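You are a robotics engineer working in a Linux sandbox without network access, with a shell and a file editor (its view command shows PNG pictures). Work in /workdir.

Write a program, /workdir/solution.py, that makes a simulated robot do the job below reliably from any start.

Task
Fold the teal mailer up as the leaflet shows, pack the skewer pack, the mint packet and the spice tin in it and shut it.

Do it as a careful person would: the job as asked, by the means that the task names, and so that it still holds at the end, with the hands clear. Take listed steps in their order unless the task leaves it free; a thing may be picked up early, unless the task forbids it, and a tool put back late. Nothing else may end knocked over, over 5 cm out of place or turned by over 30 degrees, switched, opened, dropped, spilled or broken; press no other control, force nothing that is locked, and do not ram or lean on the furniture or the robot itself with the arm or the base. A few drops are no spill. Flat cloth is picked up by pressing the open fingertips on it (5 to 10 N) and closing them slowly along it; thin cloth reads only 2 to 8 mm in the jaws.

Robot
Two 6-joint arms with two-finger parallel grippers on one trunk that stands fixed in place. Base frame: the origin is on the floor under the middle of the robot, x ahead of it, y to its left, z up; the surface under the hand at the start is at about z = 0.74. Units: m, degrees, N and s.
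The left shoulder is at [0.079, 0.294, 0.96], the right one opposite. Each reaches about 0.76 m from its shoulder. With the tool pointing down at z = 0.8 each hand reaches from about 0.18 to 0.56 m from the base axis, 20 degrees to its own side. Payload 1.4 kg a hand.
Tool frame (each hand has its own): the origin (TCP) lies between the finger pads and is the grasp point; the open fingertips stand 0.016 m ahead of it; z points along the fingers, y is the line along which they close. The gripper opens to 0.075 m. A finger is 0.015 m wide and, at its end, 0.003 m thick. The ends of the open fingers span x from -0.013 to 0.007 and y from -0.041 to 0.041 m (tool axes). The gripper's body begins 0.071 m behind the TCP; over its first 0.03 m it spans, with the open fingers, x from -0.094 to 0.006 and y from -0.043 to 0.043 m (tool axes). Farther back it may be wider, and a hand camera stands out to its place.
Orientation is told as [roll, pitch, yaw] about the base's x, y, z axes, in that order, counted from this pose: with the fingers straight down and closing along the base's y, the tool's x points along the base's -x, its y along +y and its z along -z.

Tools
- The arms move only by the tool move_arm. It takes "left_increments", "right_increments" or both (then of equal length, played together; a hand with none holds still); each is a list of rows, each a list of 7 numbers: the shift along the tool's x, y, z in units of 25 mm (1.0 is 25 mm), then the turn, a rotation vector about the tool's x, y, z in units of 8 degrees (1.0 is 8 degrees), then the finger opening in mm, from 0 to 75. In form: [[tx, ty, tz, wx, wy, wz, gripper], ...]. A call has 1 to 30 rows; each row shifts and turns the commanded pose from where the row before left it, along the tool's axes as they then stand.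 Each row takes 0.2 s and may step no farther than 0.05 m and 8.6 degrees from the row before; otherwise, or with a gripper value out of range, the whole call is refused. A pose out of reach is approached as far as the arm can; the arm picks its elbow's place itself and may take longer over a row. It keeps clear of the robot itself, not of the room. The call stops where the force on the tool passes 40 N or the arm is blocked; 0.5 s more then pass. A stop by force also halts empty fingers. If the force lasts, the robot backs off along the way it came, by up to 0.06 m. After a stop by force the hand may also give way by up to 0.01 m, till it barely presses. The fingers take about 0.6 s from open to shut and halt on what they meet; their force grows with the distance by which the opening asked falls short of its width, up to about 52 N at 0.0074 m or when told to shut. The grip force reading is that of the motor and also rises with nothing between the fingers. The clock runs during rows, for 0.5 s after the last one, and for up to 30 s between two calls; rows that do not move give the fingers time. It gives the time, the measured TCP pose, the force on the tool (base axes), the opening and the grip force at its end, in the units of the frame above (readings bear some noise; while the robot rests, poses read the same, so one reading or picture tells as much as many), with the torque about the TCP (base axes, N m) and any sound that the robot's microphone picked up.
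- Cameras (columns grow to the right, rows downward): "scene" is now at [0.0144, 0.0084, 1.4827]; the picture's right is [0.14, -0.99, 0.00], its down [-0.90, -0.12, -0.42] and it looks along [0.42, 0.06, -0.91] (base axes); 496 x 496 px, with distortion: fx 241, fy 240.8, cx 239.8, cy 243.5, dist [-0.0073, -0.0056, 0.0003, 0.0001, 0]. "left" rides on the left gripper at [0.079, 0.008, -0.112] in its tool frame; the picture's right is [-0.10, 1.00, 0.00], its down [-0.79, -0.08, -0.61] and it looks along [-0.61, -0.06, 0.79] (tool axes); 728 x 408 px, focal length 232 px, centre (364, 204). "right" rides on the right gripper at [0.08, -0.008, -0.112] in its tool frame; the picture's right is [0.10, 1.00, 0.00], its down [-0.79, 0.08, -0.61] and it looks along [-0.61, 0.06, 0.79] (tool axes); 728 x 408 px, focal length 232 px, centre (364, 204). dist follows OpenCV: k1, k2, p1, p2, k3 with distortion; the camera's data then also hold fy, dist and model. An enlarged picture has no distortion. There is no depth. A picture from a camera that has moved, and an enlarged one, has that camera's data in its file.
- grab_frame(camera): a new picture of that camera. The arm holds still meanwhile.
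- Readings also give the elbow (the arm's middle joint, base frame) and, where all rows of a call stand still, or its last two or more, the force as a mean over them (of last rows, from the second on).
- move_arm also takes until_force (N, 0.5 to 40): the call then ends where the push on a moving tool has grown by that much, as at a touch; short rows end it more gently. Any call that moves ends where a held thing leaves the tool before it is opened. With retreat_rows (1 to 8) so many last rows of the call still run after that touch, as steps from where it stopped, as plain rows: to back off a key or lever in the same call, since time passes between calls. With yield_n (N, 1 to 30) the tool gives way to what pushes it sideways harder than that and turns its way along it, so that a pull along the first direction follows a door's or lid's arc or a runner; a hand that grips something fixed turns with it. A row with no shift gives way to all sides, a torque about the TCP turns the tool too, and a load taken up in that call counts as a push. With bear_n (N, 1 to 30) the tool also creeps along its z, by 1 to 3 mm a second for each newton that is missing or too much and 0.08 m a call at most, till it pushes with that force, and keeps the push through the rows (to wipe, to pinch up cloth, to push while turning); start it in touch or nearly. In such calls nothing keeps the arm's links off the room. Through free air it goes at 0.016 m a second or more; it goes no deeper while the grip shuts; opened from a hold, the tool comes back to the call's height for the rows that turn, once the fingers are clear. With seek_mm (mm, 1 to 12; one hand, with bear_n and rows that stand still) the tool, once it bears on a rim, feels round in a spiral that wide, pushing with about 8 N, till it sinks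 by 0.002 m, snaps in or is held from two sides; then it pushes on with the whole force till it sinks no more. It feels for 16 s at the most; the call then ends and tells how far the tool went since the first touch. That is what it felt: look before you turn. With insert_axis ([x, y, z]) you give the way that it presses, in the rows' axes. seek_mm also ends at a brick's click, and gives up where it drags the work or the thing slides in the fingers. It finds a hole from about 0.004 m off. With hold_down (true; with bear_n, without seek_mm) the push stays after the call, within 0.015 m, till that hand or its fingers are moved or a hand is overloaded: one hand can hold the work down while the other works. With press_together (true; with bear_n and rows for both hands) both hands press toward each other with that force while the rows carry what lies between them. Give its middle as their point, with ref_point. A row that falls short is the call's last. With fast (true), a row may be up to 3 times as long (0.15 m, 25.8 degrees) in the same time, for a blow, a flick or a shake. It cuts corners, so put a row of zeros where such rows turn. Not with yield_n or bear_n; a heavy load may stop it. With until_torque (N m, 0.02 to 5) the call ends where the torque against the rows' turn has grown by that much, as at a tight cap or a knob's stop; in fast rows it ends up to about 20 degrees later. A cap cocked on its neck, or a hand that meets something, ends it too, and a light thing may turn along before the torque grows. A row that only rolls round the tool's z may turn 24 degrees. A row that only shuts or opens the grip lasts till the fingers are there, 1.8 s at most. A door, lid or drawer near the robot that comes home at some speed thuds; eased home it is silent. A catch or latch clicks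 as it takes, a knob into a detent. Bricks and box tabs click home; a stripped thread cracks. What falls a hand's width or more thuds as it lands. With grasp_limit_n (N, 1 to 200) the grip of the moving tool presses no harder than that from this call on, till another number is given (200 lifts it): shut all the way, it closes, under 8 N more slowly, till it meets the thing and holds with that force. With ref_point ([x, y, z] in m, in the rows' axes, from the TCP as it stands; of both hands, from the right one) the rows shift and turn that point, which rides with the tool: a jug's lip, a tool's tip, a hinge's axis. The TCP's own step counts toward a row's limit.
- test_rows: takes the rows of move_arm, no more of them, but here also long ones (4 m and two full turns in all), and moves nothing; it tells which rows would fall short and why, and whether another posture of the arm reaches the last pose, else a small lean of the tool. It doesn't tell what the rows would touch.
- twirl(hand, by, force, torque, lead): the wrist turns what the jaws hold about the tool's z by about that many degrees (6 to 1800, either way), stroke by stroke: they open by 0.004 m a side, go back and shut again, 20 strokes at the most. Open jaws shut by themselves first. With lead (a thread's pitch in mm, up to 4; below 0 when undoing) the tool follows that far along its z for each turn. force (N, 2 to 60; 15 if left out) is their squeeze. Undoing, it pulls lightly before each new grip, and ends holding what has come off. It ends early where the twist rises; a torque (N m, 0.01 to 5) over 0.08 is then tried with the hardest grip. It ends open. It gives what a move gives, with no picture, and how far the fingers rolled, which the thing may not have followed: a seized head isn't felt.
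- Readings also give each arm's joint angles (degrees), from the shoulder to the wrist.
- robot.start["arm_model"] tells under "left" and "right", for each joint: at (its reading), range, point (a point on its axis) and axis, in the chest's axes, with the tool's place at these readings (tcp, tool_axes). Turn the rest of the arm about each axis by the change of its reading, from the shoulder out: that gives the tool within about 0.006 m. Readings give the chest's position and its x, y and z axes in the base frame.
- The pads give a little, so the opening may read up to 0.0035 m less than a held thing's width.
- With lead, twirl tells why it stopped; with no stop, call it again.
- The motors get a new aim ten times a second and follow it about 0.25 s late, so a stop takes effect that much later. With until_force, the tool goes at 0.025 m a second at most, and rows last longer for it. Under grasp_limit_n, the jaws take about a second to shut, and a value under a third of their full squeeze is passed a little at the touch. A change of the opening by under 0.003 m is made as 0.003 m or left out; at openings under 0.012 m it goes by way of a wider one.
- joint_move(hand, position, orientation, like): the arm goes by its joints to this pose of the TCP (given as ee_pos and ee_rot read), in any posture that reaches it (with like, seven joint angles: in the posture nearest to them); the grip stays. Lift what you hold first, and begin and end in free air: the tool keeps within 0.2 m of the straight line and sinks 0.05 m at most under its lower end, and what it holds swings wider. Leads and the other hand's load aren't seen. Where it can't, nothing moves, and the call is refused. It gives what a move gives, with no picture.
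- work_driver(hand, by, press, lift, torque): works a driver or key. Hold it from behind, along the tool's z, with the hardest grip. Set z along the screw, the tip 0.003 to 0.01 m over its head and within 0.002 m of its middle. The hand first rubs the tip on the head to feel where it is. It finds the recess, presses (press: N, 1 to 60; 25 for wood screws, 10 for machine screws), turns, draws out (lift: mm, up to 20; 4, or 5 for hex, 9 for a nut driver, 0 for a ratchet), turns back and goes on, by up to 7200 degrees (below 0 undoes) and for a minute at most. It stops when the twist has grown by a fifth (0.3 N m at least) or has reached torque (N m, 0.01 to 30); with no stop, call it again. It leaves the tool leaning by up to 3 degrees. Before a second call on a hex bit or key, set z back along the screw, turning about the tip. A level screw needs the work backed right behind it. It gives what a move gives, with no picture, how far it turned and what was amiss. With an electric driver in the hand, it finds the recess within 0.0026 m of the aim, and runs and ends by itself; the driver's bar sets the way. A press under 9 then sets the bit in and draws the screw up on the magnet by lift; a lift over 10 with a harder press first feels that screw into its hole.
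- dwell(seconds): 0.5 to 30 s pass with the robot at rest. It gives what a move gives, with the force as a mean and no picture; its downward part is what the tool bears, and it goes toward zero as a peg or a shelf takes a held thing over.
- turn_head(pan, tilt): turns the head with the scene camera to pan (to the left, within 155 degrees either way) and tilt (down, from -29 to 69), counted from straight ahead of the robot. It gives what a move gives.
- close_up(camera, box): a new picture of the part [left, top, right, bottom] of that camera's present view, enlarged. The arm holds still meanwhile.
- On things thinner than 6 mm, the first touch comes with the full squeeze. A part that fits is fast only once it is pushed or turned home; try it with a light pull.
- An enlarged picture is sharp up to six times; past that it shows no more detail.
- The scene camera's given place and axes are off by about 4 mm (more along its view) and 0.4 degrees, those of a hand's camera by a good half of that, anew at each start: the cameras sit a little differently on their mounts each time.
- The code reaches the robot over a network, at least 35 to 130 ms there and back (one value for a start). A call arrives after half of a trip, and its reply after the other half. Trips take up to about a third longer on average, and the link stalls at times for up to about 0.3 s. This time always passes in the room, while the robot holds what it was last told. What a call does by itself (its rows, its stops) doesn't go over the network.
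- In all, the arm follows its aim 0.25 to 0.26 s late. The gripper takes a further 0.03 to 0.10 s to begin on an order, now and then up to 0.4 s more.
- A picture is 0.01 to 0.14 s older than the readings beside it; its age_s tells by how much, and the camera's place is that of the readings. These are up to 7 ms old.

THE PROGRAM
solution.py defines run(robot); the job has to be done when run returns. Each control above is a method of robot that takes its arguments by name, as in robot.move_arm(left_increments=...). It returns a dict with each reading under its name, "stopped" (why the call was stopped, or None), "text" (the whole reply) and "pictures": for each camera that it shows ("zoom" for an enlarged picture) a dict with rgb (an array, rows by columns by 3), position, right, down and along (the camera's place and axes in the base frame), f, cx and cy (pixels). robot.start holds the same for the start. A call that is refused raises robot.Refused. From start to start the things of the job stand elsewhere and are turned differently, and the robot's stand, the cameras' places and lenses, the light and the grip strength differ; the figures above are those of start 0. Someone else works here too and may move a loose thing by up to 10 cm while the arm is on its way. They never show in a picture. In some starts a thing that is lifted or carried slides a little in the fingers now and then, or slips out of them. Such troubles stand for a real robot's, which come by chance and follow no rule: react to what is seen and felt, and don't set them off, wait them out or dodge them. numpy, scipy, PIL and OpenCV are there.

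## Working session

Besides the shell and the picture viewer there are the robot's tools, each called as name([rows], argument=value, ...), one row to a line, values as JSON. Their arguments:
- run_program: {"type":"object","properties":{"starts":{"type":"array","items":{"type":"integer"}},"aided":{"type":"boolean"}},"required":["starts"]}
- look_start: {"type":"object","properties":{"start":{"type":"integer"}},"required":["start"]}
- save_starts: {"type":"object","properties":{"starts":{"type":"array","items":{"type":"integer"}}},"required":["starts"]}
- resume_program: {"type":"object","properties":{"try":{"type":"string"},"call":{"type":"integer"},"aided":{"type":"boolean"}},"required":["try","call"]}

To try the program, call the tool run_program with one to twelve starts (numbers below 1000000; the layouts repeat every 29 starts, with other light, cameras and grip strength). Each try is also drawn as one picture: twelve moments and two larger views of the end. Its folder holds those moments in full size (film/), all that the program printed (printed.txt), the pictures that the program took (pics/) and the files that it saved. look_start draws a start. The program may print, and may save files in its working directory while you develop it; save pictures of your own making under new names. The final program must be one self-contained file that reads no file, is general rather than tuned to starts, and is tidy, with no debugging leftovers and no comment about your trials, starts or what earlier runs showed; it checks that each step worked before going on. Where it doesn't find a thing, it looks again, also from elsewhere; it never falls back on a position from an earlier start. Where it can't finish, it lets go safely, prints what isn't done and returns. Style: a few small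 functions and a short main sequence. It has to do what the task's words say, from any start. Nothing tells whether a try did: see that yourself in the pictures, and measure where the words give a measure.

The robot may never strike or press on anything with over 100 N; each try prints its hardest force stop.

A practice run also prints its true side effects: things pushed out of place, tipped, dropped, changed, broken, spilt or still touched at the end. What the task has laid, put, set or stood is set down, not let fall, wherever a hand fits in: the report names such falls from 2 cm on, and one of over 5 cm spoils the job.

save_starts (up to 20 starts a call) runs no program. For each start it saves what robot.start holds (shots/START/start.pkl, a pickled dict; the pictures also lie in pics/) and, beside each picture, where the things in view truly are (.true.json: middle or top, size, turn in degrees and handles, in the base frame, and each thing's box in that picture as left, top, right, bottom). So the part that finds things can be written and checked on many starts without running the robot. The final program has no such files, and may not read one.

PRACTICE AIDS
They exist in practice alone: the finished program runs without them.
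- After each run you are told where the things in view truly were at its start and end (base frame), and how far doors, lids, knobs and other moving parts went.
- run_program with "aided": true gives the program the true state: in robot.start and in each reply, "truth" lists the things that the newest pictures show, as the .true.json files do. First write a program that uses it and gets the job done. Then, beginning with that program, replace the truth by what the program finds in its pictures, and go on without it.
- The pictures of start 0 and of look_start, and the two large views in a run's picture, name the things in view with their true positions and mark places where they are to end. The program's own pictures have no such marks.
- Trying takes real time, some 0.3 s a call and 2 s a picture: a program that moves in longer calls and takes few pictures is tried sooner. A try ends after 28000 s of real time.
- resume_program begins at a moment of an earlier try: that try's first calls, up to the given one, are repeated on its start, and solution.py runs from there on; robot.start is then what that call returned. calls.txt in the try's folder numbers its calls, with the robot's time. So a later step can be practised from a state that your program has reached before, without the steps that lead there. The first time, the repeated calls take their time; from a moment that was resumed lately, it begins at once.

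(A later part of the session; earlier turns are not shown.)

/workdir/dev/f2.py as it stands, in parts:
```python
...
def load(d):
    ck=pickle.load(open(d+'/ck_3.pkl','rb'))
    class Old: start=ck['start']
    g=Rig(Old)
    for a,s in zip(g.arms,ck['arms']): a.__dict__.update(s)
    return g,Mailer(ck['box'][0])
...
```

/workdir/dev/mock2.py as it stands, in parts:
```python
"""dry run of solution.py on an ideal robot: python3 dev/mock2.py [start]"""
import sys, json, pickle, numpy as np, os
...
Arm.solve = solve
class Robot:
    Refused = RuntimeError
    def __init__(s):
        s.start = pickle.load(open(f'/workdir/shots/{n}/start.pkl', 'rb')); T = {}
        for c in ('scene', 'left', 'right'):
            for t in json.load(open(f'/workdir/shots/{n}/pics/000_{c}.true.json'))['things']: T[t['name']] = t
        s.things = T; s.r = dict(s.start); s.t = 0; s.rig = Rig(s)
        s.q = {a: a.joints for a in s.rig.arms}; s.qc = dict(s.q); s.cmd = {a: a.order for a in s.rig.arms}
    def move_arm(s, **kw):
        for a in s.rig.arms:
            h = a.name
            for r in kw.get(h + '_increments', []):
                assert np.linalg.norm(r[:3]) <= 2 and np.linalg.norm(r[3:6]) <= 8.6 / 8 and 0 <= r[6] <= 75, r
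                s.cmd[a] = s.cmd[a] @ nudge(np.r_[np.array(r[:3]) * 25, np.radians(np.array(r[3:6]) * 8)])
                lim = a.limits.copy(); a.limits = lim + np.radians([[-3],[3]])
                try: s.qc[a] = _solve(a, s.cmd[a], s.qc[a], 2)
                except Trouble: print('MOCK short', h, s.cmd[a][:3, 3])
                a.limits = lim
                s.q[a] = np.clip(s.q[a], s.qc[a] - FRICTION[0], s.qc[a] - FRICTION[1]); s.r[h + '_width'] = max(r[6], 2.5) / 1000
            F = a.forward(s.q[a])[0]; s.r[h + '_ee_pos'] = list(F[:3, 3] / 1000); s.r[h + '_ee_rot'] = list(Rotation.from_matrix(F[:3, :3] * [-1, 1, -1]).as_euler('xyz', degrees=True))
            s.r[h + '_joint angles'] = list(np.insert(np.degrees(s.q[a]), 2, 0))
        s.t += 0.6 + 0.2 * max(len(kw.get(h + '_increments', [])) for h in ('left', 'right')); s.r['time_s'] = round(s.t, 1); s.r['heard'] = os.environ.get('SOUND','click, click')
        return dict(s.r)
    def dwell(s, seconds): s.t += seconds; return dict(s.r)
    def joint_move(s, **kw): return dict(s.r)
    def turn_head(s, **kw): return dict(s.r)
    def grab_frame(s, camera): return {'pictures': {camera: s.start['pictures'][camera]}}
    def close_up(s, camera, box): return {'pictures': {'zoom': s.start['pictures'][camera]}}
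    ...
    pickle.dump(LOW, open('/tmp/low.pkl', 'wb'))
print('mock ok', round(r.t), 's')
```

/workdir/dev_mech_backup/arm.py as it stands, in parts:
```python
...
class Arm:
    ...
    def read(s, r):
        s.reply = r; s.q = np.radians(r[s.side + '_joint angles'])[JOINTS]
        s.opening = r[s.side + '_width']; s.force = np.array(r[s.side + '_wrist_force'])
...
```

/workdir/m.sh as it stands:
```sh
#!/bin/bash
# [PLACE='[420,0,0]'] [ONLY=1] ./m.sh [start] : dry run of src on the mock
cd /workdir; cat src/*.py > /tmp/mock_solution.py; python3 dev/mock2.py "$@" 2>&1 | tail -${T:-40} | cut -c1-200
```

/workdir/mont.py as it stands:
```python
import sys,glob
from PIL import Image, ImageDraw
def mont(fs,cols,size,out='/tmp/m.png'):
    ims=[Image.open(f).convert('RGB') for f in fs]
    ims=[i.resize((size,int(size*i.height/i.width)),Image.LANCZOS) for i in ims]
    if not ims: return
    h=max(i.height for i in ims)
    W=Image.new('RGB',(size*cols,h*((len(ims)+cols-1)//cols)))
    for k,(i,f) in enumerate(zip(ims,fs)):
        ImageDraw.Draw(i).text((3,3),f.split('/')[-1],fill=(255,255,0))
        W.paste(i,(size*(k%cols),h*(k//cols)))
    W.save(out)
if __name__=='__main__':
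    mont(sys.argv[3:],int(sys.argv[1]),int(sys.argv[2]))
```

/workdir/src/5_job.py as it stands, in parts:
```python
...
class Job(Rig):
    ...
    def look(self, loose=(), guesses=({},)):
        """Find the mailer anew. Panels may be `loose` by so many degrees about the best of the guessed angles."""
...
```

```bash
cd /workdir && python3 - <<'E'
s=open('dev/mock2.py').read()
if 'ROWS.append' not in s:
    s=s.replace("    def move_arm(s, **kw):\n","    def move_arm(s, **kw):\n        ROWS.append(kw)\n").replace("class Robot:","ROWS = []\nclass Robot:").replace("print('mock ok'","os.environ.get('DUMP') and pickle.dump(ROWS, open(os.environ['DUMP'], 'wb'))\nprint('mock ok'")
    open('dev/mock2.py','w').write(s)
E
cat src_100/*.py > /tmp/mock_solution.py; FAST=1 DUMP=/tmp/a.pkl python3 dev/mock2.py 3 | tail -4; FAST=1 DUMP=/tmp/b.pkl ./m.sh 3 | tail -4
python3 - <<'E'
import pickle,numpy as np
a,b=[pickle.load(open(f'/tmp/{x}.pkl','rb')) for x in 'ab']; print(len(a),len(b))
print(max(np.abs(np.array(x[k])-np.array(y[k])).max() for x,y in zip(a,b) for k in x))
E
cat dev/v1.py | head -30
```

```text
3 edge 272 at [425.   0.   4.] skew>[ 460. -430.] spic>[445. 505.] s22/323/452
The mailer is folded, packed and shut.
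fold_front_wall leaned 15 right[ 16.  80.  43.  85.  29. -56.] at 1196,1198
mock ok 895 s
3 edge 272 at [425.   0.   4.] skew>[ 460. -430.] spic>[445. 505.] s22/323/452
The mailer is folded, packed and shut.
fold_front_wall leaned 15 right[ 16.  80.  43.  85.  29. -56.] at 1245,1247
mock ok 895 s
411 411
0.0
"""replay saved looks: python3 dev/v1.py 'runs/083*' pattern [all]"""
exec(open('/workdir/dev/ld.py').read())
def short(n): return n if isinstance(n, str) else 'rl'[n[1] > 0] + ''.join(w[0] for w in n[0].split()).upper()
def replay(f):
    d=pickle.load(open(f,'rb')); p=dict(d['pic']); p['rgb']=cv2.imdecode(p['rgb'],1); v=View(p); v.camera=v.camera@d['eye']
    job=Job.__new__(Job); job.box=Mailer(*d['prior']); job.close_view=job.overview=lambda:v
    return d,v,job
if __name__=='__main__' and len(sys.argv)>2:
  for f in sorted(glob.glob(sys.argv[1]+'/look_*.pkl')):
    d=pickle.load(open(f,'rb'))
    if not re.search(sys.argv[2],d['where']): continue
    d,v,job=replay(f); a,k=d['args']; t=time.time(); T=d['true']
    try: job.look(*a,**k); ok=''
    except Trouble: ok='FAIL'
    b=job.box; L=dict(a[0]) if a else {}
    print(f[5:-4],d['where'][:14],ok,f'{time.time()-t:.0f}s',(b.place-[T['x'],T['y'],T['yaw']]).round(),' '.join(f"{short(n)}={b.angles[n]:.0f}({T.get(short(n),0):.0f})" for n in L if len(sys.argv)>3 or abs(b.angles[n]-T.get(short(n),0))>3))
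```

```bash
cd /workdir && cat dev/ld.py | head -20; cat > /tmp/eq.py <<'E'
import glob,pickle,numpy as np,cv2,json
def load(d):
    g={}; exec(''.join(open(f).read() for f in sorted(glob.glob(d+'/*.py'))),g); return g
A,B=load('src_100'),load('src')
for n in (0,7,13):
    s=pickle.load(open(f'shots/{n}/start.pkl','rb')); out=[]
    for g in (A,B):
        v=g['View'](s['pictures']['scene']); box=g['find_mailer'](v,g['Mailer']([450,0,0]),{},range(0,360,6)); t,e=g['table_top'](v,box)
        out.append((box.place.round(3).tolist(),int(t.sum()),e,[[p.round(2).tolist() for p in g['find_good'](v,k)] for k in g['GOODS']], g['outline_of']('spice tin',[1,2,30.]).round(3).tolist()))
    print(out[0]==out[1],out[1][:4])
for f in sorted(glob.glob('runs/100_start20/look_*.pkl'))[::6]:
    d=pickle.load(open(f,'rb')); p=dict(d['pic']); p['rgb']=cv2.imdecode(p['rgb'],1); g=B; v=g['View'](p); v.camera=v.camera@d['eye']
    job=g['Job'].__new__(g['Job']); job.box=g['Mailer'](*d['prior']); job.close_view=job.overview=lambda:v
    b=job.look(*d['args'][0],**d['args'][1]); print(d['where'][:20],np.abs(b.place-d['got'][0]).max().round(3),round(max(abs(b.angles[k]-d['got'][1][k]) for k in b.angles),3))
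E
python3 /tmp/eq.py
```

```text
import pickle,glob,sys,time
for f in sorted(glob.glob('/workdir/src/*.py')): exec(open(f).read())
np.set_printoptions(precision=1,suppress=True,linewidth=200)
def load_ck(p):
    ck=pickle.load(open(p,'rb'))
    class Old: start=ck['start']; Refused=RuntimeError
    job=Job(Old); job.__dict__.update(ck['job']); job.box=Mailer(*ck['box'])
    for a,d in zip(job.arms,ck['arms']): a.__dict__.update(d)
    return job
exec(open('/workdir/dev/geo2.py').read())
def box_gap(box,parts,skip=()):
    best=(99,'','')
    for k,X in parts.items():
        if k in skip or k=='l1': continue
        for n,p in PANELS.items():
            Y=seen_from(box.frame(n),X); d=np.hypot(np.maximum((Y[:,:2]@p.sides[:,:2].T+p.sides[:,2]).max(1),0),np.maximum(abs(Y[:,2]-1.5)-1.5,0)).min()
            if d<best[0]: best=(round(d),k,n)
    return best
True ([428.346, 15.097, -0.432], 74860, np.float64(108.0), [[[303.85, -296.61, 68.97]], [[290.39, 262.72, 23.6]], [[234.0, 410.95, 113.3], [205.01, 788.3, 97.88]]])
True ([361.577, 93.145, 20.782], 29730, np.float64(204.0), [[], [[588.08, 374.04, 172.91]], [[280.9, 439.57, 156.94]]])
True ([313.06, -20.714, 1.166], 33003, np.float64(208.0), [[[357.66, -393.65, 106.97]], [[351.99, 391.59, 55.38]], [[472.43, 243.8, 14.47]]])
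check_front_wall:120 0.0 0.0
check_ears:1296 0.0 0.0
look_again:1123<fold 0.0 0.0
lies_in_box:1495<che 0.0 0.0
lies_in_box:1495<che 0.0 0.0
wing_angle:1608<chec 0.0 0.0
lead_tuck_in:1646<sh 0.0 0.0
```

```bash
cd /workdir && cat src/*.py > solution.py && python3 -m py_compile solution.py && cp -r src src_101 && wc solution.py
```

```text
 1849 10353 83440 solution.py
```

run_program(starts=[116,117,118,121,122,124,125,126,127,128])

```text
start 116: the program ran to its end; ended at 1243 s after 759 calls; force stops 0; side effects: none; picture: runs/101_start116/film.png
truly, at the start (base frame, m): teal mailer middle [0.424, 0.016, 0.741], turned -90.0 degrees; skewer pack middle [0.3, -0.295, 0.748], turned -112.0 degrees; teal mailer inside top [0.428, 0.016, 0.743], turned -90.0 degrees; mint packet middle [0.284, 0.262, 0.748], turned -157.0 degrees; spice tin middle [0.229, 0.411, 0.748], turned -64.0 degrees; teal mailer right front ear middle [0.327, -0.111, 0.741], turned to -0.0 degrees (shut 90.0, open 0.0); teal mailer left inner wall middle [0.425, 0.232, 0.741], turned to 0.0 degrees (shut 90.0, open 0.0); teal mailer front wall middle [0.327, 0.017, 0.741], turned to 0.0 degrees (shut 90.0, open 0.0); teal mailer left wall top middle [0.425, 0.194, 0.741], turned to 0.0 degrees (shut 90.0, open 0.0); teal mailer left front ear middle [0.329, 0.144, 0.741], turned to -0.0 degrees (shut 90.0, open 0.0); teal mailer left outer wall middle [0.425, 0.155, 0.741], turned to 0.0 degrees (shut 90.0, open 0.0); teal mailer right outer wall middle [0.423, -0.123, 0.741], turned to 0.0 degrees (shut 90.0, open 0.0); teal mailer right wall top middle [0.423, -0.162, 0.741], turned to 0.0 degrees (shut 90.0, open 0.0); teal mailer left back ear middle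 [0.52, 0.143, 0.741], turned to 0.0 degrees (shut 90.0, open 0.0); teal mailer right inner wall middle [0.422, -0.2, 0.741], turned to 0.0 degrees (shut 90.0, open 0.0); teal mailer right back ear middle [0.519, -0.112, 0.741], turned to 0.0 degrees (shut 90.0, open 0.0)
truly, at the end (base frame, m): teal mailer middle [0.437, 0.013, 0.741], turned -92.0 degrees; skewer pack middle [0.438, 0.015, 0.751], turned -100.0 degrees; teal mailer inside top [0.441, 0.013, 0.743], turned -92.0 degrees; linen caddy middle [0.405, 0.785, 0.76], turned -90.0 degrees
truly, parts that move: teal mailer right front ear turns from 90 (shut) to 0 (open) degrees: -0 at the start, -6.1 to 157.2 on the way, 89.6 at the end; teal mailer left inner wall turns from 90 (shut) to 0 (open) degrees: 0 at the start, 0 to 119.1 on the way, 92.1 at the end; teal mailer front wall turns from 90 (shut) to 0 (open) degrees: 0 at the start, 0 to 138.9 on the way, 89.3 at the end; teal mailer left wall top turns from 90 (shut) to 0 (open) degrees: 0 at the start, 0 to 89.9 on the way, 87.4 at the end; teal mailer left front ear turns from 90 (shut) to 0 (open) degrees: -0 at the start, -6.1 to 156 on the way, 89.5 at the end; teal mailer left outer wall turns from 90 (shut) to 0 (open) degrees: 0 at the start, 0 to 91.3 on the way, 89.6 at the end; teal mailer right outer wall turns from 90 (shut) to 0 (open) degrees: 0 at the start, -0.2 to 90.4 on the way, 89.6 at the end; teal mailer right wall top turns from 90 (shut) to 0 (open) degrees: 0 at the start, -0.1 to 99.6 on the way, 92 at the end
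The mailer is folded, packed and shut.

start 117: the program ran to its end; ended at 1180 s after 769 calls; force stops 0; side effects: none; picture: runs/101_start117/film.png
truly, at the start (base frame, m): teal mailer middle [0.425, -0.05, 0.741], turned -51.0 degrees; skewer pack middle [0.471, -0.347, 0.748], turned -76.0 degrees; teal mailer inside top [0.428, -0.048, 0.743], turned -51.0 degrees; mint packet middle [0.618, 0.282, 0.748], turned 119.0 degrees; spice tin middle [0.443, 0.344, 0.748], turned -146.0 degrees; teal mailer right front ear middle [0.43, -0.21, 0.741], turned to -0.0 degrees (shut 90.0, open 0.0); teal mailer left inner wall middle [0.29, 0.119, 0.741], turned to 0.0 degrees (shut 90.0, open 0.0); teal mailer front wall middle [0.349, -0.111, 0.741], turned to 0.0 degrees (shut 90.0, open 0.0)
truly, at the end (base frame, m): teal mailer middle [0.414, -0.002, 0.741], turned -91.0 degrees; skewer pack middle [0.413, 0.002, 0.751], turned 80.0 degrees; teal mailer inside top [0.418, -0.002, 0.743], turned -91.0 degrees; mint packet middle [0.413, 0.003, 0.767], turned 98.0 degrees
truly, parts that move: teal mailer right front ear turns from 90 (shut) to 0 (open) degrees: -0 at the start, -12.7 to 158.4 on the way, 89.6 at the end; teal mailer left inner wall turns from 90 (shut) to 0 (open) degrees: 0 at the start, 0 to 109.8 on the way, 98.8 at the end; teal mailer front wall turns from 90 (shut) to 0 (open) degrees: 0 at the start, -0.7 to 142.4 on the way, 89.3 at the end; teal mailer left wall top turns from 90 (shut) to 0 (open) degrees: 0 at the start, -0.2 to 90.1 on the way, 80.5 at the end; teal mailer left outer wall turns from 90 (shut) to 0 (open) degrees: 0 at the start, 0 to 90.8 on the way, 89.7 at the end; teal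 mailer left back ear turns from 90 (shut) to 0 (open) degrees: 0 at the start, -18 to 155.7 on the way, 89.6 at the end; teal mailer left front ear turns from 90 (shut) to 0 (open) degrees: -0 at the start, -12.7 to 157.7 on the way, 89.7 at the end; teal mailer left lid wing turns from 90 (shut) to 0 (open) degrees: 0 at the start, 0 to 150.6 on the way, 89.2 at the end
The mailer is folded, packed and shut.

start 118: the program ran to its end; ended at 1132 s after 734 calls; force stops 0; side effects: none; picture: runs/101_start118/film.png
truly, at the start (base frame, m): teal mailer middle [0.342, 0.116, 0.741], turned -82.0 degrees; skewer pack middle [0.456, -0.317, 0.748], turned -125.0 degrees; teal mailer inside top [0.346, 0.116, 0.743], turned -82.0 degrees; mint packet middle [0.419, 0.545, 0.748], turned 84.0 degrees; spice tin middle [0.465, 0.362, 0.748], turned 34.0 degrees; teal mailer right front ear middle [0.265, -0.024, 0.741], turned to -0.0 degrees (shut 90.0, open 0.0); teal mailer right outer wall middle [0.361, -0.022, 0.741], turned to 0.0 degrees (shut 90.0, open 0.0); teal mailer right wall top middle [0.367, -0.061, 0.741], turned to 0.0 degrees (shut 90.0, open 0.0); teal mailer front wall middle [0.246, 0.102, 0.741], turned to 0.0 degrees (shut 90.0, open 0.0); teal mailer right inner wall middle [0.372, -0.099, 0.741], turned to 0.0 degrees (shut 90.0, open 0.0); teal mailer right back ear middle [0.455, 0.002, 0.741], turned to 0.0 degrees (shut 90.0, open 0.0); teal mailer back wall middle [0.438, 0.129, 0.741], turned to -0.0 degrees (shut 90.0, open 0.0); teal mailer left front ear middle [0.23, 0.229, 0.741], turned to -0.0 degrees (shut 90.0, open 0.0); teal mailer left inner wall middle [0.312, 0.33, 0.741], turned to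 0.0 degrees (shut 90.0, open 0.0); teal mailer left outer wall middle [0.323, 0.253, 0.741], turned to 0.0 degrees (shut 90.0, open 0.0); teal mailer right lid wing middle [0.55, 0.025, 0.741], turned to 0.0 degrees (shut 90.0, open 0.0)
truly, at the end (base frame, m): teal mailer middle [0.429, 0.007, 0.741], turned -88.0 degrees; skewer pack middle [0.429, 0.009, 0.751], turned -97.0 degrees; teal mailer inside top [0.433, 0.007, 0.743], turned -88.0 degrees
truly, parts that move: teal mailer right front ear turns from 90 (shut) to 0 (open) degrees: -0 at the start, -6.8 to 157.9 on the way, 89.5 at the end; teal mailer right outer wall turns from 90 (shut) to 0 (open) degrees: 0 at the start, -0.5 to 90.4 on the way, 89.6 at the end; teal mailer right wall top turns from 90 (shut) to 0 (open) degrees: 0 at the start, -0.1 to 99.4 on the way, 92.4 at the end; teal mailer front wall turns from 90 (shut) to 0 (open) degrees: 0 at the start, 0 to 140.2 on the way, 89.3 at the end; teal mailer right inner wall turns from 90 (shut) to 0 (open) degrees: 0 at the start, 0 to 108.6 on the way, 87 at the end; teal mailer right back ear turns from 90 (shut) to 0 (open) degrees: 0 at the start, -10.6 to 156.4 on the way, 89.6 at the end; teal mailer back wall turns from 90 (shut) to 0 (open) degrees: -0 at the start, -0 to 141.1 on the way, 91.1 at the end; teal mailer left front ear turns from 90 (shut) to 0 (open) degrees: -0 at the start, -8.1 to 157.9 on the way, 89.6 at the end
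The mailer is folded, packed and shut.

start 121: the program ran to its end; ended at 1218 s after 820 calls; force stops 0; side effects: none; picture: runs/101_start121/film.png
truly, at the start (base frame, m): teal mailer middle [0.432, -0.043, 0.741], turned -80.0 degrees; skewer pack middle [0.382, -0.407, 0.748], turned 131.0 degrees; teal mailer inside top [0.436, -0.042, 0.743], turned -80.0 degrees; mint packet middle [0.415, 0.325, 0.748], turned 6.0 degrees; spice tin middle [0.584, 0.208, 0.748], turned -37.0 degrees; teal mailer front wall middle [0.337, -0.06, 0.741], turned to 0.0 degrees (shut 90.0, open 0.0); teal mailer right front ear middle [0.36, -0.185, 0.741], turned to -0.0 degrees (shut 90.0, open 0.0); teal mailer right outer wall middle [0.457, -0.179, 0.741], turned to 0.0 degrees (shut 90.0, open 0.0); teal mailer left front ear middle [0.315, 0.066, 0.741], turned to -0.0 degrees (shut 90.0, open 0.0); teal mailer right wall top middle [0.464, -0.218, 0.741], turned to 0.0 degrees (shut 90.0, open 0.0); teal mailer right inner wall middle [0.47, -0.255, 0.741], turned to 0.0 degrees (shut 90.0, open 0.0); teal mailer left wall top middle [0.4, 0.132, 0.741], turned to 0.0 degrees (shut 90.0, open 0.0); teal mailer left outer wall middle [0.407, 0.094, 0.741], turned to 0.0 degrees (shut 90.0, open 0.0); teal mailer left inner wall middle [0.393, 0.17, 0.741], turned to 0.0 degrees (shut 90.0, open 0.0); teal mailer back wall middle [0.527, -0.025, 0.741], turned to -0.0 degrees (shut 90.0, open 0.0); teal mailer right back ear middle [0.549, -0.151, 0.741], turned to 0.0 degrees (shut 90.0, open 0.0)
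truly, at the end (base frame, m): teal mailer middle [0.438, -0.006, 0.741], turned -89.0 degrees; skewer pack middle [0.439, -0.01, 0.751], turned -98.0 degrees; teal mailer inside top [0.442, -0.006, 0.743], turned -89.0 degrees; spice tin middle [0.437, -0.002, 0.783], turned -80.0 degrees
truly, parts that move: teal mailer front wall turns from 90 (shut) to 0 (open) degrees: 0 at the start, 0 to 138 on the way, 89.3 at the end; teal mailer right front ear turns from 90 (shut) to 0 (open) degrees: -0 at the start, -4.7 to 156.6 on the way, 89.5 at the end; teal mailer right outer wall turns from 90 (shut) to 0 (open) degrees: 0 at the start, 0 to 90.4 on the way, 89.6 at the end; teal mailer left front ear turns from 90 (shut) to 0 (open) degrees: -0 at the start, -4.7 to 155.7 on the way, 89.6 at the end; teal mailer right wall top turns from 90 (shut) to 0 (open) degrees: 0 at the start, -0.1 to 99.4 on the way, 89.2 at the end; teal mailer right inner wall turns from 90 (shut) to 0 (open) degrees: 0 at the start, 0 to 111.9 on the way, 90.2 at the end; teal mailer left wall top turns from 90 (shut) to 0 (open) degrees: 0 at the start, 0 to 79.7 on the way, 79 at the end; teal mailer left outer wall turns from 90 (shut) to 0 (open) degrees: 0 at the start, -0.1 to 91.9 on the way, 89.7 at the end
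The mailer is folded, packed and shut.

start 122: the program ran to its end; ended at 1330 s after 826 calls; force stops 0; side effects: none; picture: runs/101_start122/film.png
truly, at the start (base frame, m): teal mailer middle [0.46, -0.041, 0.741], turned 80.0 degrees; skewer pack middle [0.382, -0.5, 0.748], turned -1.0 degrees; teal mailer inside top [0.456, -0.041, 0.743], turned 80.0 degrees; mint packet middle [0.421, 0.279, 0.748], turned -42.0 degrees; spice tin middle [0.278, 0.358, 0.748], turned 36.0 degrees; teal mailer left back ear middle [0.343, -0.149, 0.741], turned to 0.0 degrees (shut 90.0, open 0.0); teal mailer left outer wall middle [0.435, -0.178, 0.741], turned to 0.0 degrees (shut 90.0, open 0.0); teal mailer left wall top middle [0.428, -0.216, 0.741], turned to 0.0 degrees (shut 90.0, open 0.0); teal mailer left inner wall middle [0.421, -0.254, 0.741], turned to 0.0 degrees (shut 90.0, open 0.0); teal mailer left lid wing middle [0.249, -0.123, 0.741], turned to 0.0 degrees (shut 90.0, open 0.0); teal mailer back wall middle [0.365, -0.024, 0.741], turned to -0.0 degrees (shut 90.0, open 0.0); teal mailer right lid wing middle [0.292, 0.11, 0.741], turned to 0.0 degrees (shut 90.0, open 0.0); teal mailer left front ear middle [0.531, -0.184, 0.741], turned to -0.0 degrees (shut 90.0, open 0.0); teal mailer lid middle [0.271, -0.006, 0.741], turned to -0.0 degrees (shut 90.0, open 0.0); teal mailer tuck flap middle [0.181, 0.01, 0.741], turned to -0.0 degrees (shut 90.0, open 0.0); teal mailer right back ear middle [0.389, 0.102, 0.741], turned to 0.0 degrees (shut 90.0, open 0.0)
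truly, at the end (base frame, m): teal mailer middle [0.417, 0.007, 0.741], turned -96.0 degrees; skewer pack middle [0.418, 0.004, 0.751], turned 75.0 degrees; teal mailer inside top [0.421, 0.006, 0.743], turned -96.0 degrees
truly, parts that move: teal mailer left back ear turns from 90 (shut) to 0 (open) degrees: 0 at the start, -13.8 to 152.9 on the way, 89.6 at the end; teal mailer left outer wall turns from 90 (shut) to 0 (open) degrees: 0 at the start, -0.1 to 91.2 on the way, 89.7 at the end; teal mailer left wall top turns from 90 (shut) to 0 (open) degrees: 0 at the start, 0 to 82.7 on the way, 81.1 at the end; teal mailer left inner wall turns from 90 (shut) to 0 (open) degrees: 0 at the start, 0 to 115.5 on the way, 98.3 at the end; teal mailer left lid wing turns from 90 (shut) to 0 (open) degrees: 0 at the start, 0 to 157.5 on the way, 92.9 at the end; teal mailer back wall turns from 90 (shut) to 0 (open) degrees: -0 at the start, -0.1 to 142.6 on the way, 91 at the end; teal mailer right lid wing turns from 90 (shut) to 0 (open) degrees: 0 at the start, 0 to 155.3 on the way, 89.5 at the end; teal mailer left front ear turns from 90 (shut) to 0 (open) degrees: -0 at the start, -7.8 to 159.3 on the way, 89.6 at the end
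The mailer is folded, packed and shut.

start 124: the program ran to its end; ended at 1277 s after 778 calls; force stops 1, the hardest at 40 N; side effects: none; picture: runs/101_start124/film.png
truly, at the start (base frame, m): teal mailer middle [0.453, -0.005, 0.741], turned 149.0 degrees; skewer pack middle [0.468, -0.474, 0.748], turned -124.0 degrees; teal mailer inside top [0.451, -0.009, 0.743], turned 149.0 degrees; mint packet middle [0.613, 0.247, 0.748], turned 177.0 degrees; spice tin middle [0.495, 0.312, 0.748], turned -79.0 degrees; teal mailer right lid wing middle [0.251, -0.108, 0.741], turned to 0.0 degrees (shut 90.0, open 0.0); teal mailer lid middle [0.353, -0.169, 0.741], turned to -0.0 degrees (shut 90.0, open 0.0); teal mailer back wall middle [0.402, -0.088, 0.741], turned to -0.0 degrees (shut 90.0, open 0.0); teal mailer right back ear middle [0.294, -0.02, 0.741], turned to 0.0 degrees (shut 90.0, open 0.0); teal mailer tuck flap middle [0.305, -0.248, 0.741], turned to -0.0 degrees (shut 90.0, open 0.0); teal mailer left lid wing middle [0.454, -0.231, 0.741], turned to 0.0 degrees (shut 90.0, open 0.0); teal mailer right outer wall middle [0.335, 0.067, 0.741], turned to -0.0 degrees (shut 90.0, open 0.0); teal mailer left back ear middle [0.512, -0.153, 0.741], turned to 0.0 degrees (shut 90.0, open 0.0); teal mailer right wall top middle [0.302, 0.088, 0.741], turned to -0.0 degrees (shut 90.0, open 0.0); teal mailer right inner wall middle [0.269, 0.108, 0.741], turned to -0.0 degrees (shut 90.0, open 0.0); teal mailer left outer wall middle [0.572, -0.078, 0.741], turned to 0.0 degrees (shut 90.0, open 0.0)
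truly, at the end (base frame, m): teal mailer middle [0.436, 0.006, 0.741], turned -91.0 degrees; skewer pack middle [0.436, 0.005, 0.751], turned -100.0 degrees; teal mailer inside top [0.44, 0.006, 0.743], turned -91.0 degrees; mint packet middle [0.435, 0.009, 0.767], turned 99.0 degrees
truly, parts that move: teal mailer right lid wing turns from 90 (shut) to 0 (open) degrees: 0 at the start, 0 to 147.1 on the way, 89.2 at the end; teal mailer lid turns from 90 (shut) to 0 (open) degrees: -0 at the start, -9.9 to 91.2 on the way, 91.2 at the end; teal mailer back wall turns from 90 (shut) to 0 (open) degrees: -0 at the start, -0 to 144.7 on the way, 91 at the end; teal mailer right back ear turns from 90 (shut) to 0 (open) degrees: 0 at the start, -18.9 to 155 on the way, 89.6 at the end; teal mailer tuck flap turns from 90 (shut) to 0 (open) degrees: -0 at the start, -0 to 132.9 on the way, 88.5 at the end; teal mailer left lid wing turns from 90 (shut) to 0 (open) degrees: 0 at the start, 0 to 158 on the way, 89.2 at the end; teal mailer right outer wall turns from 90 (shut) to 0 (open) degrees: -0 at the start, -0 to 90.4 on the way, 89.6 at the end; teal mailer left back ear turns from 90 (shut) to 0 (open) degrees: 0 at the start, -18.9 to 157.8 on the way, 89.7 at the end
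The mailer is folded, packed and shut.

start 125: the program ran to its end; ended at 826 s after 547 calls; force stops 0; side effects: none; picture: runs/101_start125/film.png
truly, at the start (base frame, m): teal mailer middle [0.476, 0.097, 0.741], turned -56.0 degrees; skewer pack middle [0.321, -0.259, 0.748], turned -145.0 degrees; teal mailer inside top [0.479, 0.099, 0.743], turned -56.0 degrees; mint packet middle [0.425, 0.354, 0.748], turned 98.0 degrees; spice tin middle [0.381, 0.456, 0.748], turned 173.0 degrees; teal mailer left inner wall middle [0.354, 0.275, 0.741], turned to 0.0 degrees (shut 90.0, open 0.0); teal mailer left wall top middle [0.376, 0.244, 0.741], turned to 0.0 degrees (shut 90.0, open 0.0); teal mailer left outer wall middle [0.398, 0.212, 0.741], turned to 0.0 degrees (shut 90.0, open 0.0); teal mailer left back ear middle [0.483, 0.256, 0.741], turned to 0.0 degrees (shut 90.0, open 0.0); teal mailer left front ear middle [0.325, 0.148, 0.741], turned to -0.0 degrees (shut 90.0, open 0.0); teal mailer front wall middle [0.396, 0.042, 0.741], turned to 0.0 degrees (shut 90.0, open 0.0); teal mailer left lid wing middle [0.569, 0.303, 0.741], turned to 0.0 degrees (shut 90.0, open 0.0); teal mailer right front ear middle [0.468, -0.063, 0.741], turned to 0.0 degrees (shut 90.0, open 0.0); teal mailer back wall middle [0.556, 0.151, 0.741], turned to 0.0 degrees (shut 90.0, open 0.0); teal mailer lid middle [0.635, 0.205, 0.741], turned to 0.0 degrees (shut 90.0, open 0.0); teal mailer right outer wall middle [0.554, -0.018, 0.741], turned to 0.0 degrees (shut 90.0, open 0.0)
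truly, at the end (base frame, m): teal mailer middle [0.437, 0.009, 0.741], turned -90.0 degrees; skewer pack middle [0.338, -0.407, 0.748], turned -145.0 degrees; teal mailer inside top [0.441, 0.009, 0.743], turned -90.0 degrees; mint packet middle [0.493, 0.458, 0.748], turned 99.0 degrees; spice tin middle [0.381, 0.461, 0.748], turned 179.0 degrees
truly, parts that move: teal mailer left inner wall turns from 90 (shut) to 0 (open) degrees: 0 at the start, 0 to 0.2 on the way, 0.1 at the end; teal mailer left wall top turns from 90 (shut) to 0 (open) degrees: 0 at the start, -0.1 to 0.5 on the way, 0.4 at the end; teal mailer left outer wall turns from 90 (shut) to 0 (open) degrees: 0 at the start, -0.1 to 2.2 on the way, 0.1 at the end; teal mailer left back ear turns from 90 (shut) to 0 (open) degrees: 0 at the start, -13.5 to 155.1 on the way, 91.9 at the end; teal mailer left front ear turns from 90 (shut) to 0 (open) degrees: -0 at the start, -10 to 156 on the way, 92.3 at the end; teal mailer front wall turns from 90 (shut) to 0 (open) degrees: 0 at the start, -0.2 to 141.1 on the way, 69.8 at the end; teal mailer left lid wing turns from 90 (shut) to 0 (open) degrees: 0 at the start, 0 to 28.2 on the way, 11.9 at the end; teal mailer right front ear turns from 90 (shut) to 0 (open) degrees: 0 at the start, -10 to 156.5 on the way, 92.4 at the end
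an ear has not stayed in
an ear has not stayed in
an ear has not stayed in
an ear has not stayed in
an ear has not stayed in
Not done: fold the right ears, square the walls up, lock the left wall, lock the right wall, pack the skewer pack, pack the mint packet, pack the spice tin, fold the tuck flap, fold the left wing, fold the right wing, shut the lid

start 126: the program ran to its end; ended at 1202 s after 755 calls; force stops 0; side effects: none; picture: runs/101_start126/film.png
truly, at the start (base frame, m): teal mailer middle [0.419, 0.002, 0.741], turned -88.0 degrees; skewer pack middle [0.475, -0.353, 0.748], turned 151.0 degrees; teal mailer inside top [0.423, 0.002, 0.743], turned -88.0 degrees; mint packet middle [0.658, 0.239, 0.748], turned -87.0 degrees; spice tin middle [0.412, 0.328, 0.748], turned -34.0 degrees; teal mailer right front ear middle [0.328, -0.129, 0.741], turned to -0.0 degrees (shut 90.0, open 0.0); teal mailer left inner wall middle [0.411, 0.218, 0.741], turned to 0.0 degrees (shut 90.0, open 0.0); teal mailer left wall top middle [0.413, 0.18, 0.741], turned to 0.0 degrees (shut 90.0, open 0.0); teal mailer left front ear middle [0.319, 0.126, 0.741], turned to -0.0 degrees (shut 90.0, open 0.0); teal mailer front wall middle [0.322, -0.002, 0.741], turned to 0.0 degrees (shut 90.0, open 0.0); teal mailer left outer wall middle [0.414, 0.141, 0.741], turned to 0.0 degrees (shut 90.0, open 0.0); teal mailer right outer wall middle [0.424, -0.137, 0.741], turned to 0.0 degrees (shut 90.0, open 0.0); teal mailer right wall top middle [0.425, -0.176, 0.741], turned to 0.0 degrees (shut 90.0, open 0.0); teal mailer right inner wall middle [0.427, -0.214, 0.741], turned to 0.0 degrees (shut 90.0, open 0.0); teal mailer left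 back ear middle [0.51, 0.133, 0.741], turned to 0.0 degrees (shut 90.0, open 0.0); teal mailer right back ear middle [0.519, -0.122, 0.741], turned to 0.0 degrees (shut 90.0, open 0.0)
truly, at the end (base frame, m): teal mailer middle [0.431, 0.007, 0.741], turned -89.0 degrees; skewer pack middle [0.429, 0.005, 0.751], turned -97.0 degrees; teal mailer inside top [0.435, 0.007, 0.743], turned -89.0 degrees; mint packet middle [0.433, 0.011, 0.767], turned -80.0 degrees
truly, parts that move: teal mailer right front ear turns from 90 (shut) to 0 (open) degrees: -0 at the start, -9.2 to 157.1 on the way, 89.5 at the end; teal mailer left inner wall turns from 90 (shut) to 0 (open) degrees: 0 at the start, 0 to 112.1 on the way, 88.6 at the end; teal mailer left wall top turns from 90 (shut) to 0 (open) degrees: 0 at the start, 0 to 95.2 on the way, 90.8 at the end; teal mailer left front ear turns from 90 (shut) to 0 (open) degrees: -0 at the start, -9.2 to 156 on the way, 89.5 at the end; teal mailer front wall turns from 90 (shut) to 0 (open) degrees: 0 at the start, 0 to 140.7 on the way, 89.3 at the end; teal mailer left outer wall turns from 90 (shut) to 0 (open) degrees: 0 at the start, 0 to 90.6 on the way, 89.6 at the end; teal mailer right outer wall turns from 90 (shut) to 0 (open) degrees: 0 at the start, 0 to 90.4 on the way, 89.6 at the end; teal mailer right wall top turns from 90 (shut) to 0 (open) degrees: 0 at the start, -0.2 to 99.8 on the way, 87.9 at the end
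The mailer is folded, packed and shut.

start 127: the program ran to its end; ended at 1241 s after 817 calls; force stops 0; side effects: none; picture: runs/101_start127/film.png
truly, at the start (base frame, m): teal mailer middle [0.374, 0.175, 0.741], turned -97.0 degrees; skewer pack middle [0.488, -0.242, 0.748], turned -116.0 degrees; teal mailer inside top [0.378, 0.175, 0.743], turned -97.0 degrees; mint packet middle [0.344, 0.565, 0.748], turned 4.0 degrees; spice tin middle [0.61, 0.451, 0.748], turned -164.0 degrees; teal mailer right front ear middle [0.264, 0.06, 0.741], turned to -0.0 degrees (shut 90.0, open 0.0); teal mailer right wall top middle [0.353, -0.001, 0.741], turned to 0.0 degrees (shut 90.0, open 0.0); teal mailer right outer wall middle [0.358, 0.037, 0.741], turned to 0.0 degrees (shut 90.0, open 0.0); teal mailer right inner wall middle [0.349, -0.039, 0.741], turned to 0.0 degrees (shut 90.0, open 0.0); teal mailer left front ear middle [0.294, 0.313, 0.741], turned to -0.0 degrees (shut 90.0, open 0.0); teal mailer front wall middle [0.278, 0.187, 0.741], turned to 0.0 degrees (shut 90.0, open 0.0); teal mailer right back ear middle [0.454, 0.038, 0.741], turned to 0.0 degrees (shut 90.0, open 0.0); teal mailer left outer wall middle [0.39, 0.314, 0.741], turned to 0.0 degrees (shut 90.0, open 0.0); teal mailer left wall top middle [0.395, 0.352, 0.741], turned to 0.0 degrees (shut 90.0, open 0.0); teal mailer left inner wall middle [0.399, 0.39, 0.741], turned to 0.0 degrees (shut 90.0, open 0.0); teal mailer back wall middle [0.47, 0.164, 0.741], turned to -0.0 degrees (shut 90.0, open 0.0)
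truly, at the end (base frame, m): teal mailer middle [0.439, -0.003, 0.741], turned -91.0 degrees; skewer pack middle [0.437, -0.003, 0.751], turned -100.0 degrees; teal mailer inside top [0.443, -0.003, 0.743], turned -91.0 degrees
truly, parts that move: teal mailer right front ear turns from 90 (shut) to 0 (open) degrees: -0 at the start, -5.9 to 156.4 on the way, 89.5 at the end; teal mailer right wall top turns from 90 (shut) to 0 (open) degrees: 0 at the start, -0.1 to 99.7 on the way, 90.9 at the end; teal mailer right outer wall turns from 90 (shut) to 0 (open) degrees: 0 at the start, -0.4 to 90.4 on the way, 89.6 at the end; teal mailer right inner wall turns from 90 (shut) to 0 (open) degrees: 0 at the start, -0.1 to 111.8 on the way, 88.6 at the end; teal mailer left front ear turns from 90 (shut) to 0 (open) degrees: -0 at the start, -6.8 to 156.4 on the way, 89.6 at the end; teal mailer front wall turns from 90 (shut) to 0 (open) degrees: 0 at the start, 0 to 139.6 on the way, 89.3 at the end; teal mailer right back ear turns from 90 (shut) to 0 (open) degrees: 0 at the start, -11.5 to 155.3 on the way, 89.6 at the end; teal mailer left outer wall turns from 90 (shut) to 0 (open) degrees: 0 at the start, -0.1 to 91 on the way, 89.7 at the end
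The mailer is folded, packed and shut.

start 128: the program ran to its end; ended at 1263 s after 791 calls; force stops 0; side effects: none; picture: runs/101_start128/film.png
truly, at the start (base frame, m): teal mailer middle [0.276, 0.117, 0.741], turned -91.0 degrees; skewer pack middle [0.376, -0.327, 0.748], turned -115.0 degrees; teal mailer inside top [0.28, 0.117, 0.743], turned -91.0 degrees; mint packet middle [0.438, 0.386, 0.748], turned 128.0 degrees; spice tin middle [0.227, 0.463, 0.748], turned 122.0 degrees; teal mailer right outer wall middle [0.274, -0.022, 0.741], turned to 0.0 degrees (shut 90.0, open 0.0); teal mailer left inner wall middle [0.28, 0.333, 0.741], turned to 0.0 degrees (shut 90.0, open 0.0); teal mailer right wall top middle [0.273, -0.061, 0.741], turned to 0.0 degrees (shut 90.0, open 0.0); teal mailer left wall top middle [0.279, 0.295, 0.741], turned to 0.0 degrees (shut 90.0, open 0.0); teal mailer right front ear middle [0.178, -0.009, 0.741], turned to -0.0 degrees (shut 90.0, open 0.0); teal mailer right inner wall middle [0.273, -0.099, 0.741], turned to 0.0 degrees (shut 90.0, open 0.0); teal mailer right back ear middle [0.37, -0.012, 0.741], turned to 0.0 degrees (shut 90.0, open 0.0); teal mailer left outer wall middle [0.278, 0.256, 0.741], turned to 0.0 degrees (shut 90.0, open 0.0); teal mailer left back ear middle [0.374, 0.243, 0.741], turned to 0.0 degrees (shut 90.0, open 0.0); teal mailer front wall middle [0.179, 0.119, 0.741], turned to 0.0 degrees (shut 90.0, open 0.0); teal mailer back wall middle [0.373, 0.115, 0.741], turned to -0.0 degrees (shut 90.0, open 0.0)
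truly, at the end (base frame, m): teal mailer middle [0.428, 0.001, 0.741], turned -92.0 degrees; skewer pack middle [0.429, 0.004, 0.751], turned -101.0 degrees; teal mailer inside top [0.432, 0.001, 0.743], turned -92.0 degrees
truly, parts that move: teal mailer right outer wall turns from 90 (shut) to 0 (open) degrees: 0 at the start, 0 to 90.4 on the way, 89.6 at the end; teal mailer left inner wall turns from 90 (shut) to 0 (open) degrees: 0 at the start, 0 to 108.8 on the way, 98.9 at the end; teal mailer right wall top turns from 90 (shut) to 0 (open) degrees: 0 at the start, -0.4 to 99.5 on the way, 92.3 at the end; teal mailer left wall top turns from 90 (shut) to 0 (open) degrees: 0 at the start, -0.1 to 85.9 on the way, 80.4 at the end; teal mailer right front ear turns from 90 (shut) to 0 (open) degrees: -0 at the start, -9.1 to 165.7 on the way, 89.6 at the end; teal mailer right inner wall turns from 90 (shut) to 0 (open) degrees: 0 at the start, 0 to 111.3 on the way, 87.1 at the end; teal mailer right back ear turns from 90 (shut) to 0 (open) degrees: 0 at the start, -16.1 to 160.8 on the way, 89.6 at the end; teal mailer left outer wall turns from 90 (shut) to 0 (open) degrees: 0 at the start, -0.6 to 90.8 on the way, 89.7 at the end
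The mailer is folded, packed and shut.
```

```bash
cd /workdir; ls runs/101_start125 runs/101_start125/film; ls runs/101_start125/pics | tail -12; python3 -c "
from PIL import Image
print(Image.open('runs/101_start125/film.png').size)"
```

```text
runs/101_start125:
calls.txt
film
film.png
pics
printed.txt
solution.py

runs/101_start125/film:
00_0s.png
01_30s.png
02_52s.png
03_90s.png
04_138s.png
05_202s.png
06_253s.png
07_356s.png
08_494s.png
09_645s.png
10_717s.png
11_826s.png
476_zoom.json
476_zoom.png
497_zoom.json
497_zoom.png
519_zoom.json
519_zoom.png
542_zoom.json
542_zoom.png
562_zoom.json
562_zoom.png
588_zoom.json
588_zoom.png
(1280, 1000)
```

View /workdir/runs/101_start125/film.png

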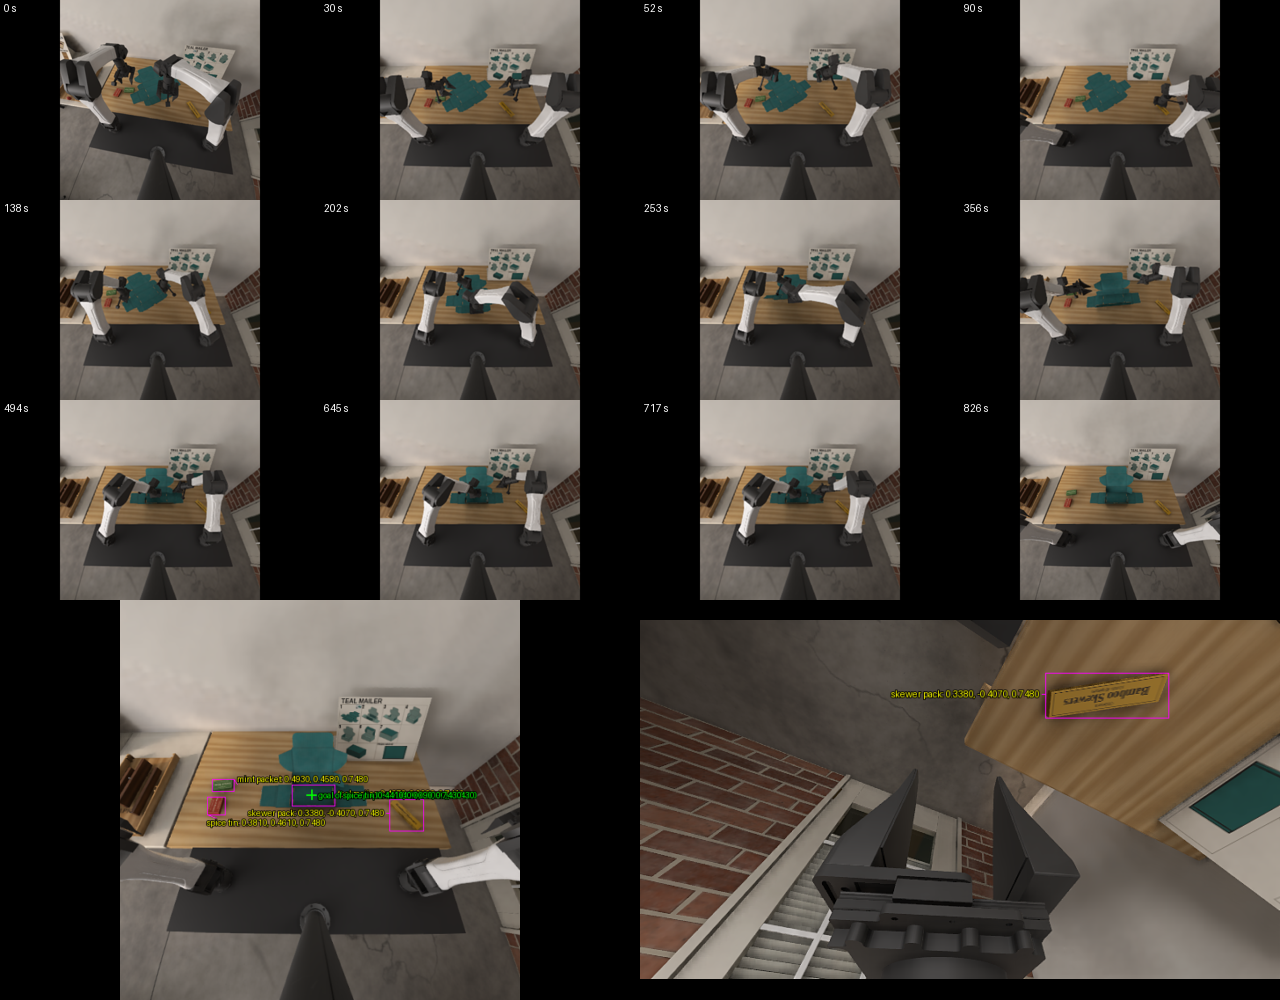

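```bash
cd /workdir && ls runs/101_start125/pics/*zoom.png | tail -14 | tr '\n' ' '; python3 mont.py 3 520 $(ls runs/101_start125/pics/*zoom.png | tail -11 | head -5) $(ls runs/101_start125/pics/*zoom.png | tail -1); grep -n close_up runs/101_start125/calls.txt | tail -14 | cut -c1-120
```

```text
runs/101_start125/pics/315_zoom.png runs/101_start125/pics/316_zoom.png runs/101_start125/pics/324_zoom.png runs/101_start125/pics/364_zoom.png runs/101_start125/pics/372_zoom.png runs/101_start125/pics/410_zoom.png runs/101_start125/pics/432_zoom.png runs/101_start125/pics/456_zoom.png runs/101_start125/pics/476_zoom.png runs/101_start125/pics/497_zoom.png runs/101_start125/pics/519_zoom.png runs/101_start125/pics/542_zoom.png runs/101_start125/pics/562_zoom.png runs/101_start125/pics/588_zoom.png 276:276 400.3 s close_up
277:277 400.5 s close_up
285:285 413.5 s close_up
322:322 474.2 s close_up
330:330 487.1 s close_up
366:366 546.3 s close_up
387:387 577.8 s close_up
409:409 611.8 s close_up
429:429 642.9 s close_up
449:449 675.7 s close_up
470:470 707.3 s close_up
492:492 741.5 s close_up
511:511 771.7 s close_up
536:536 808.7 s close_up
```

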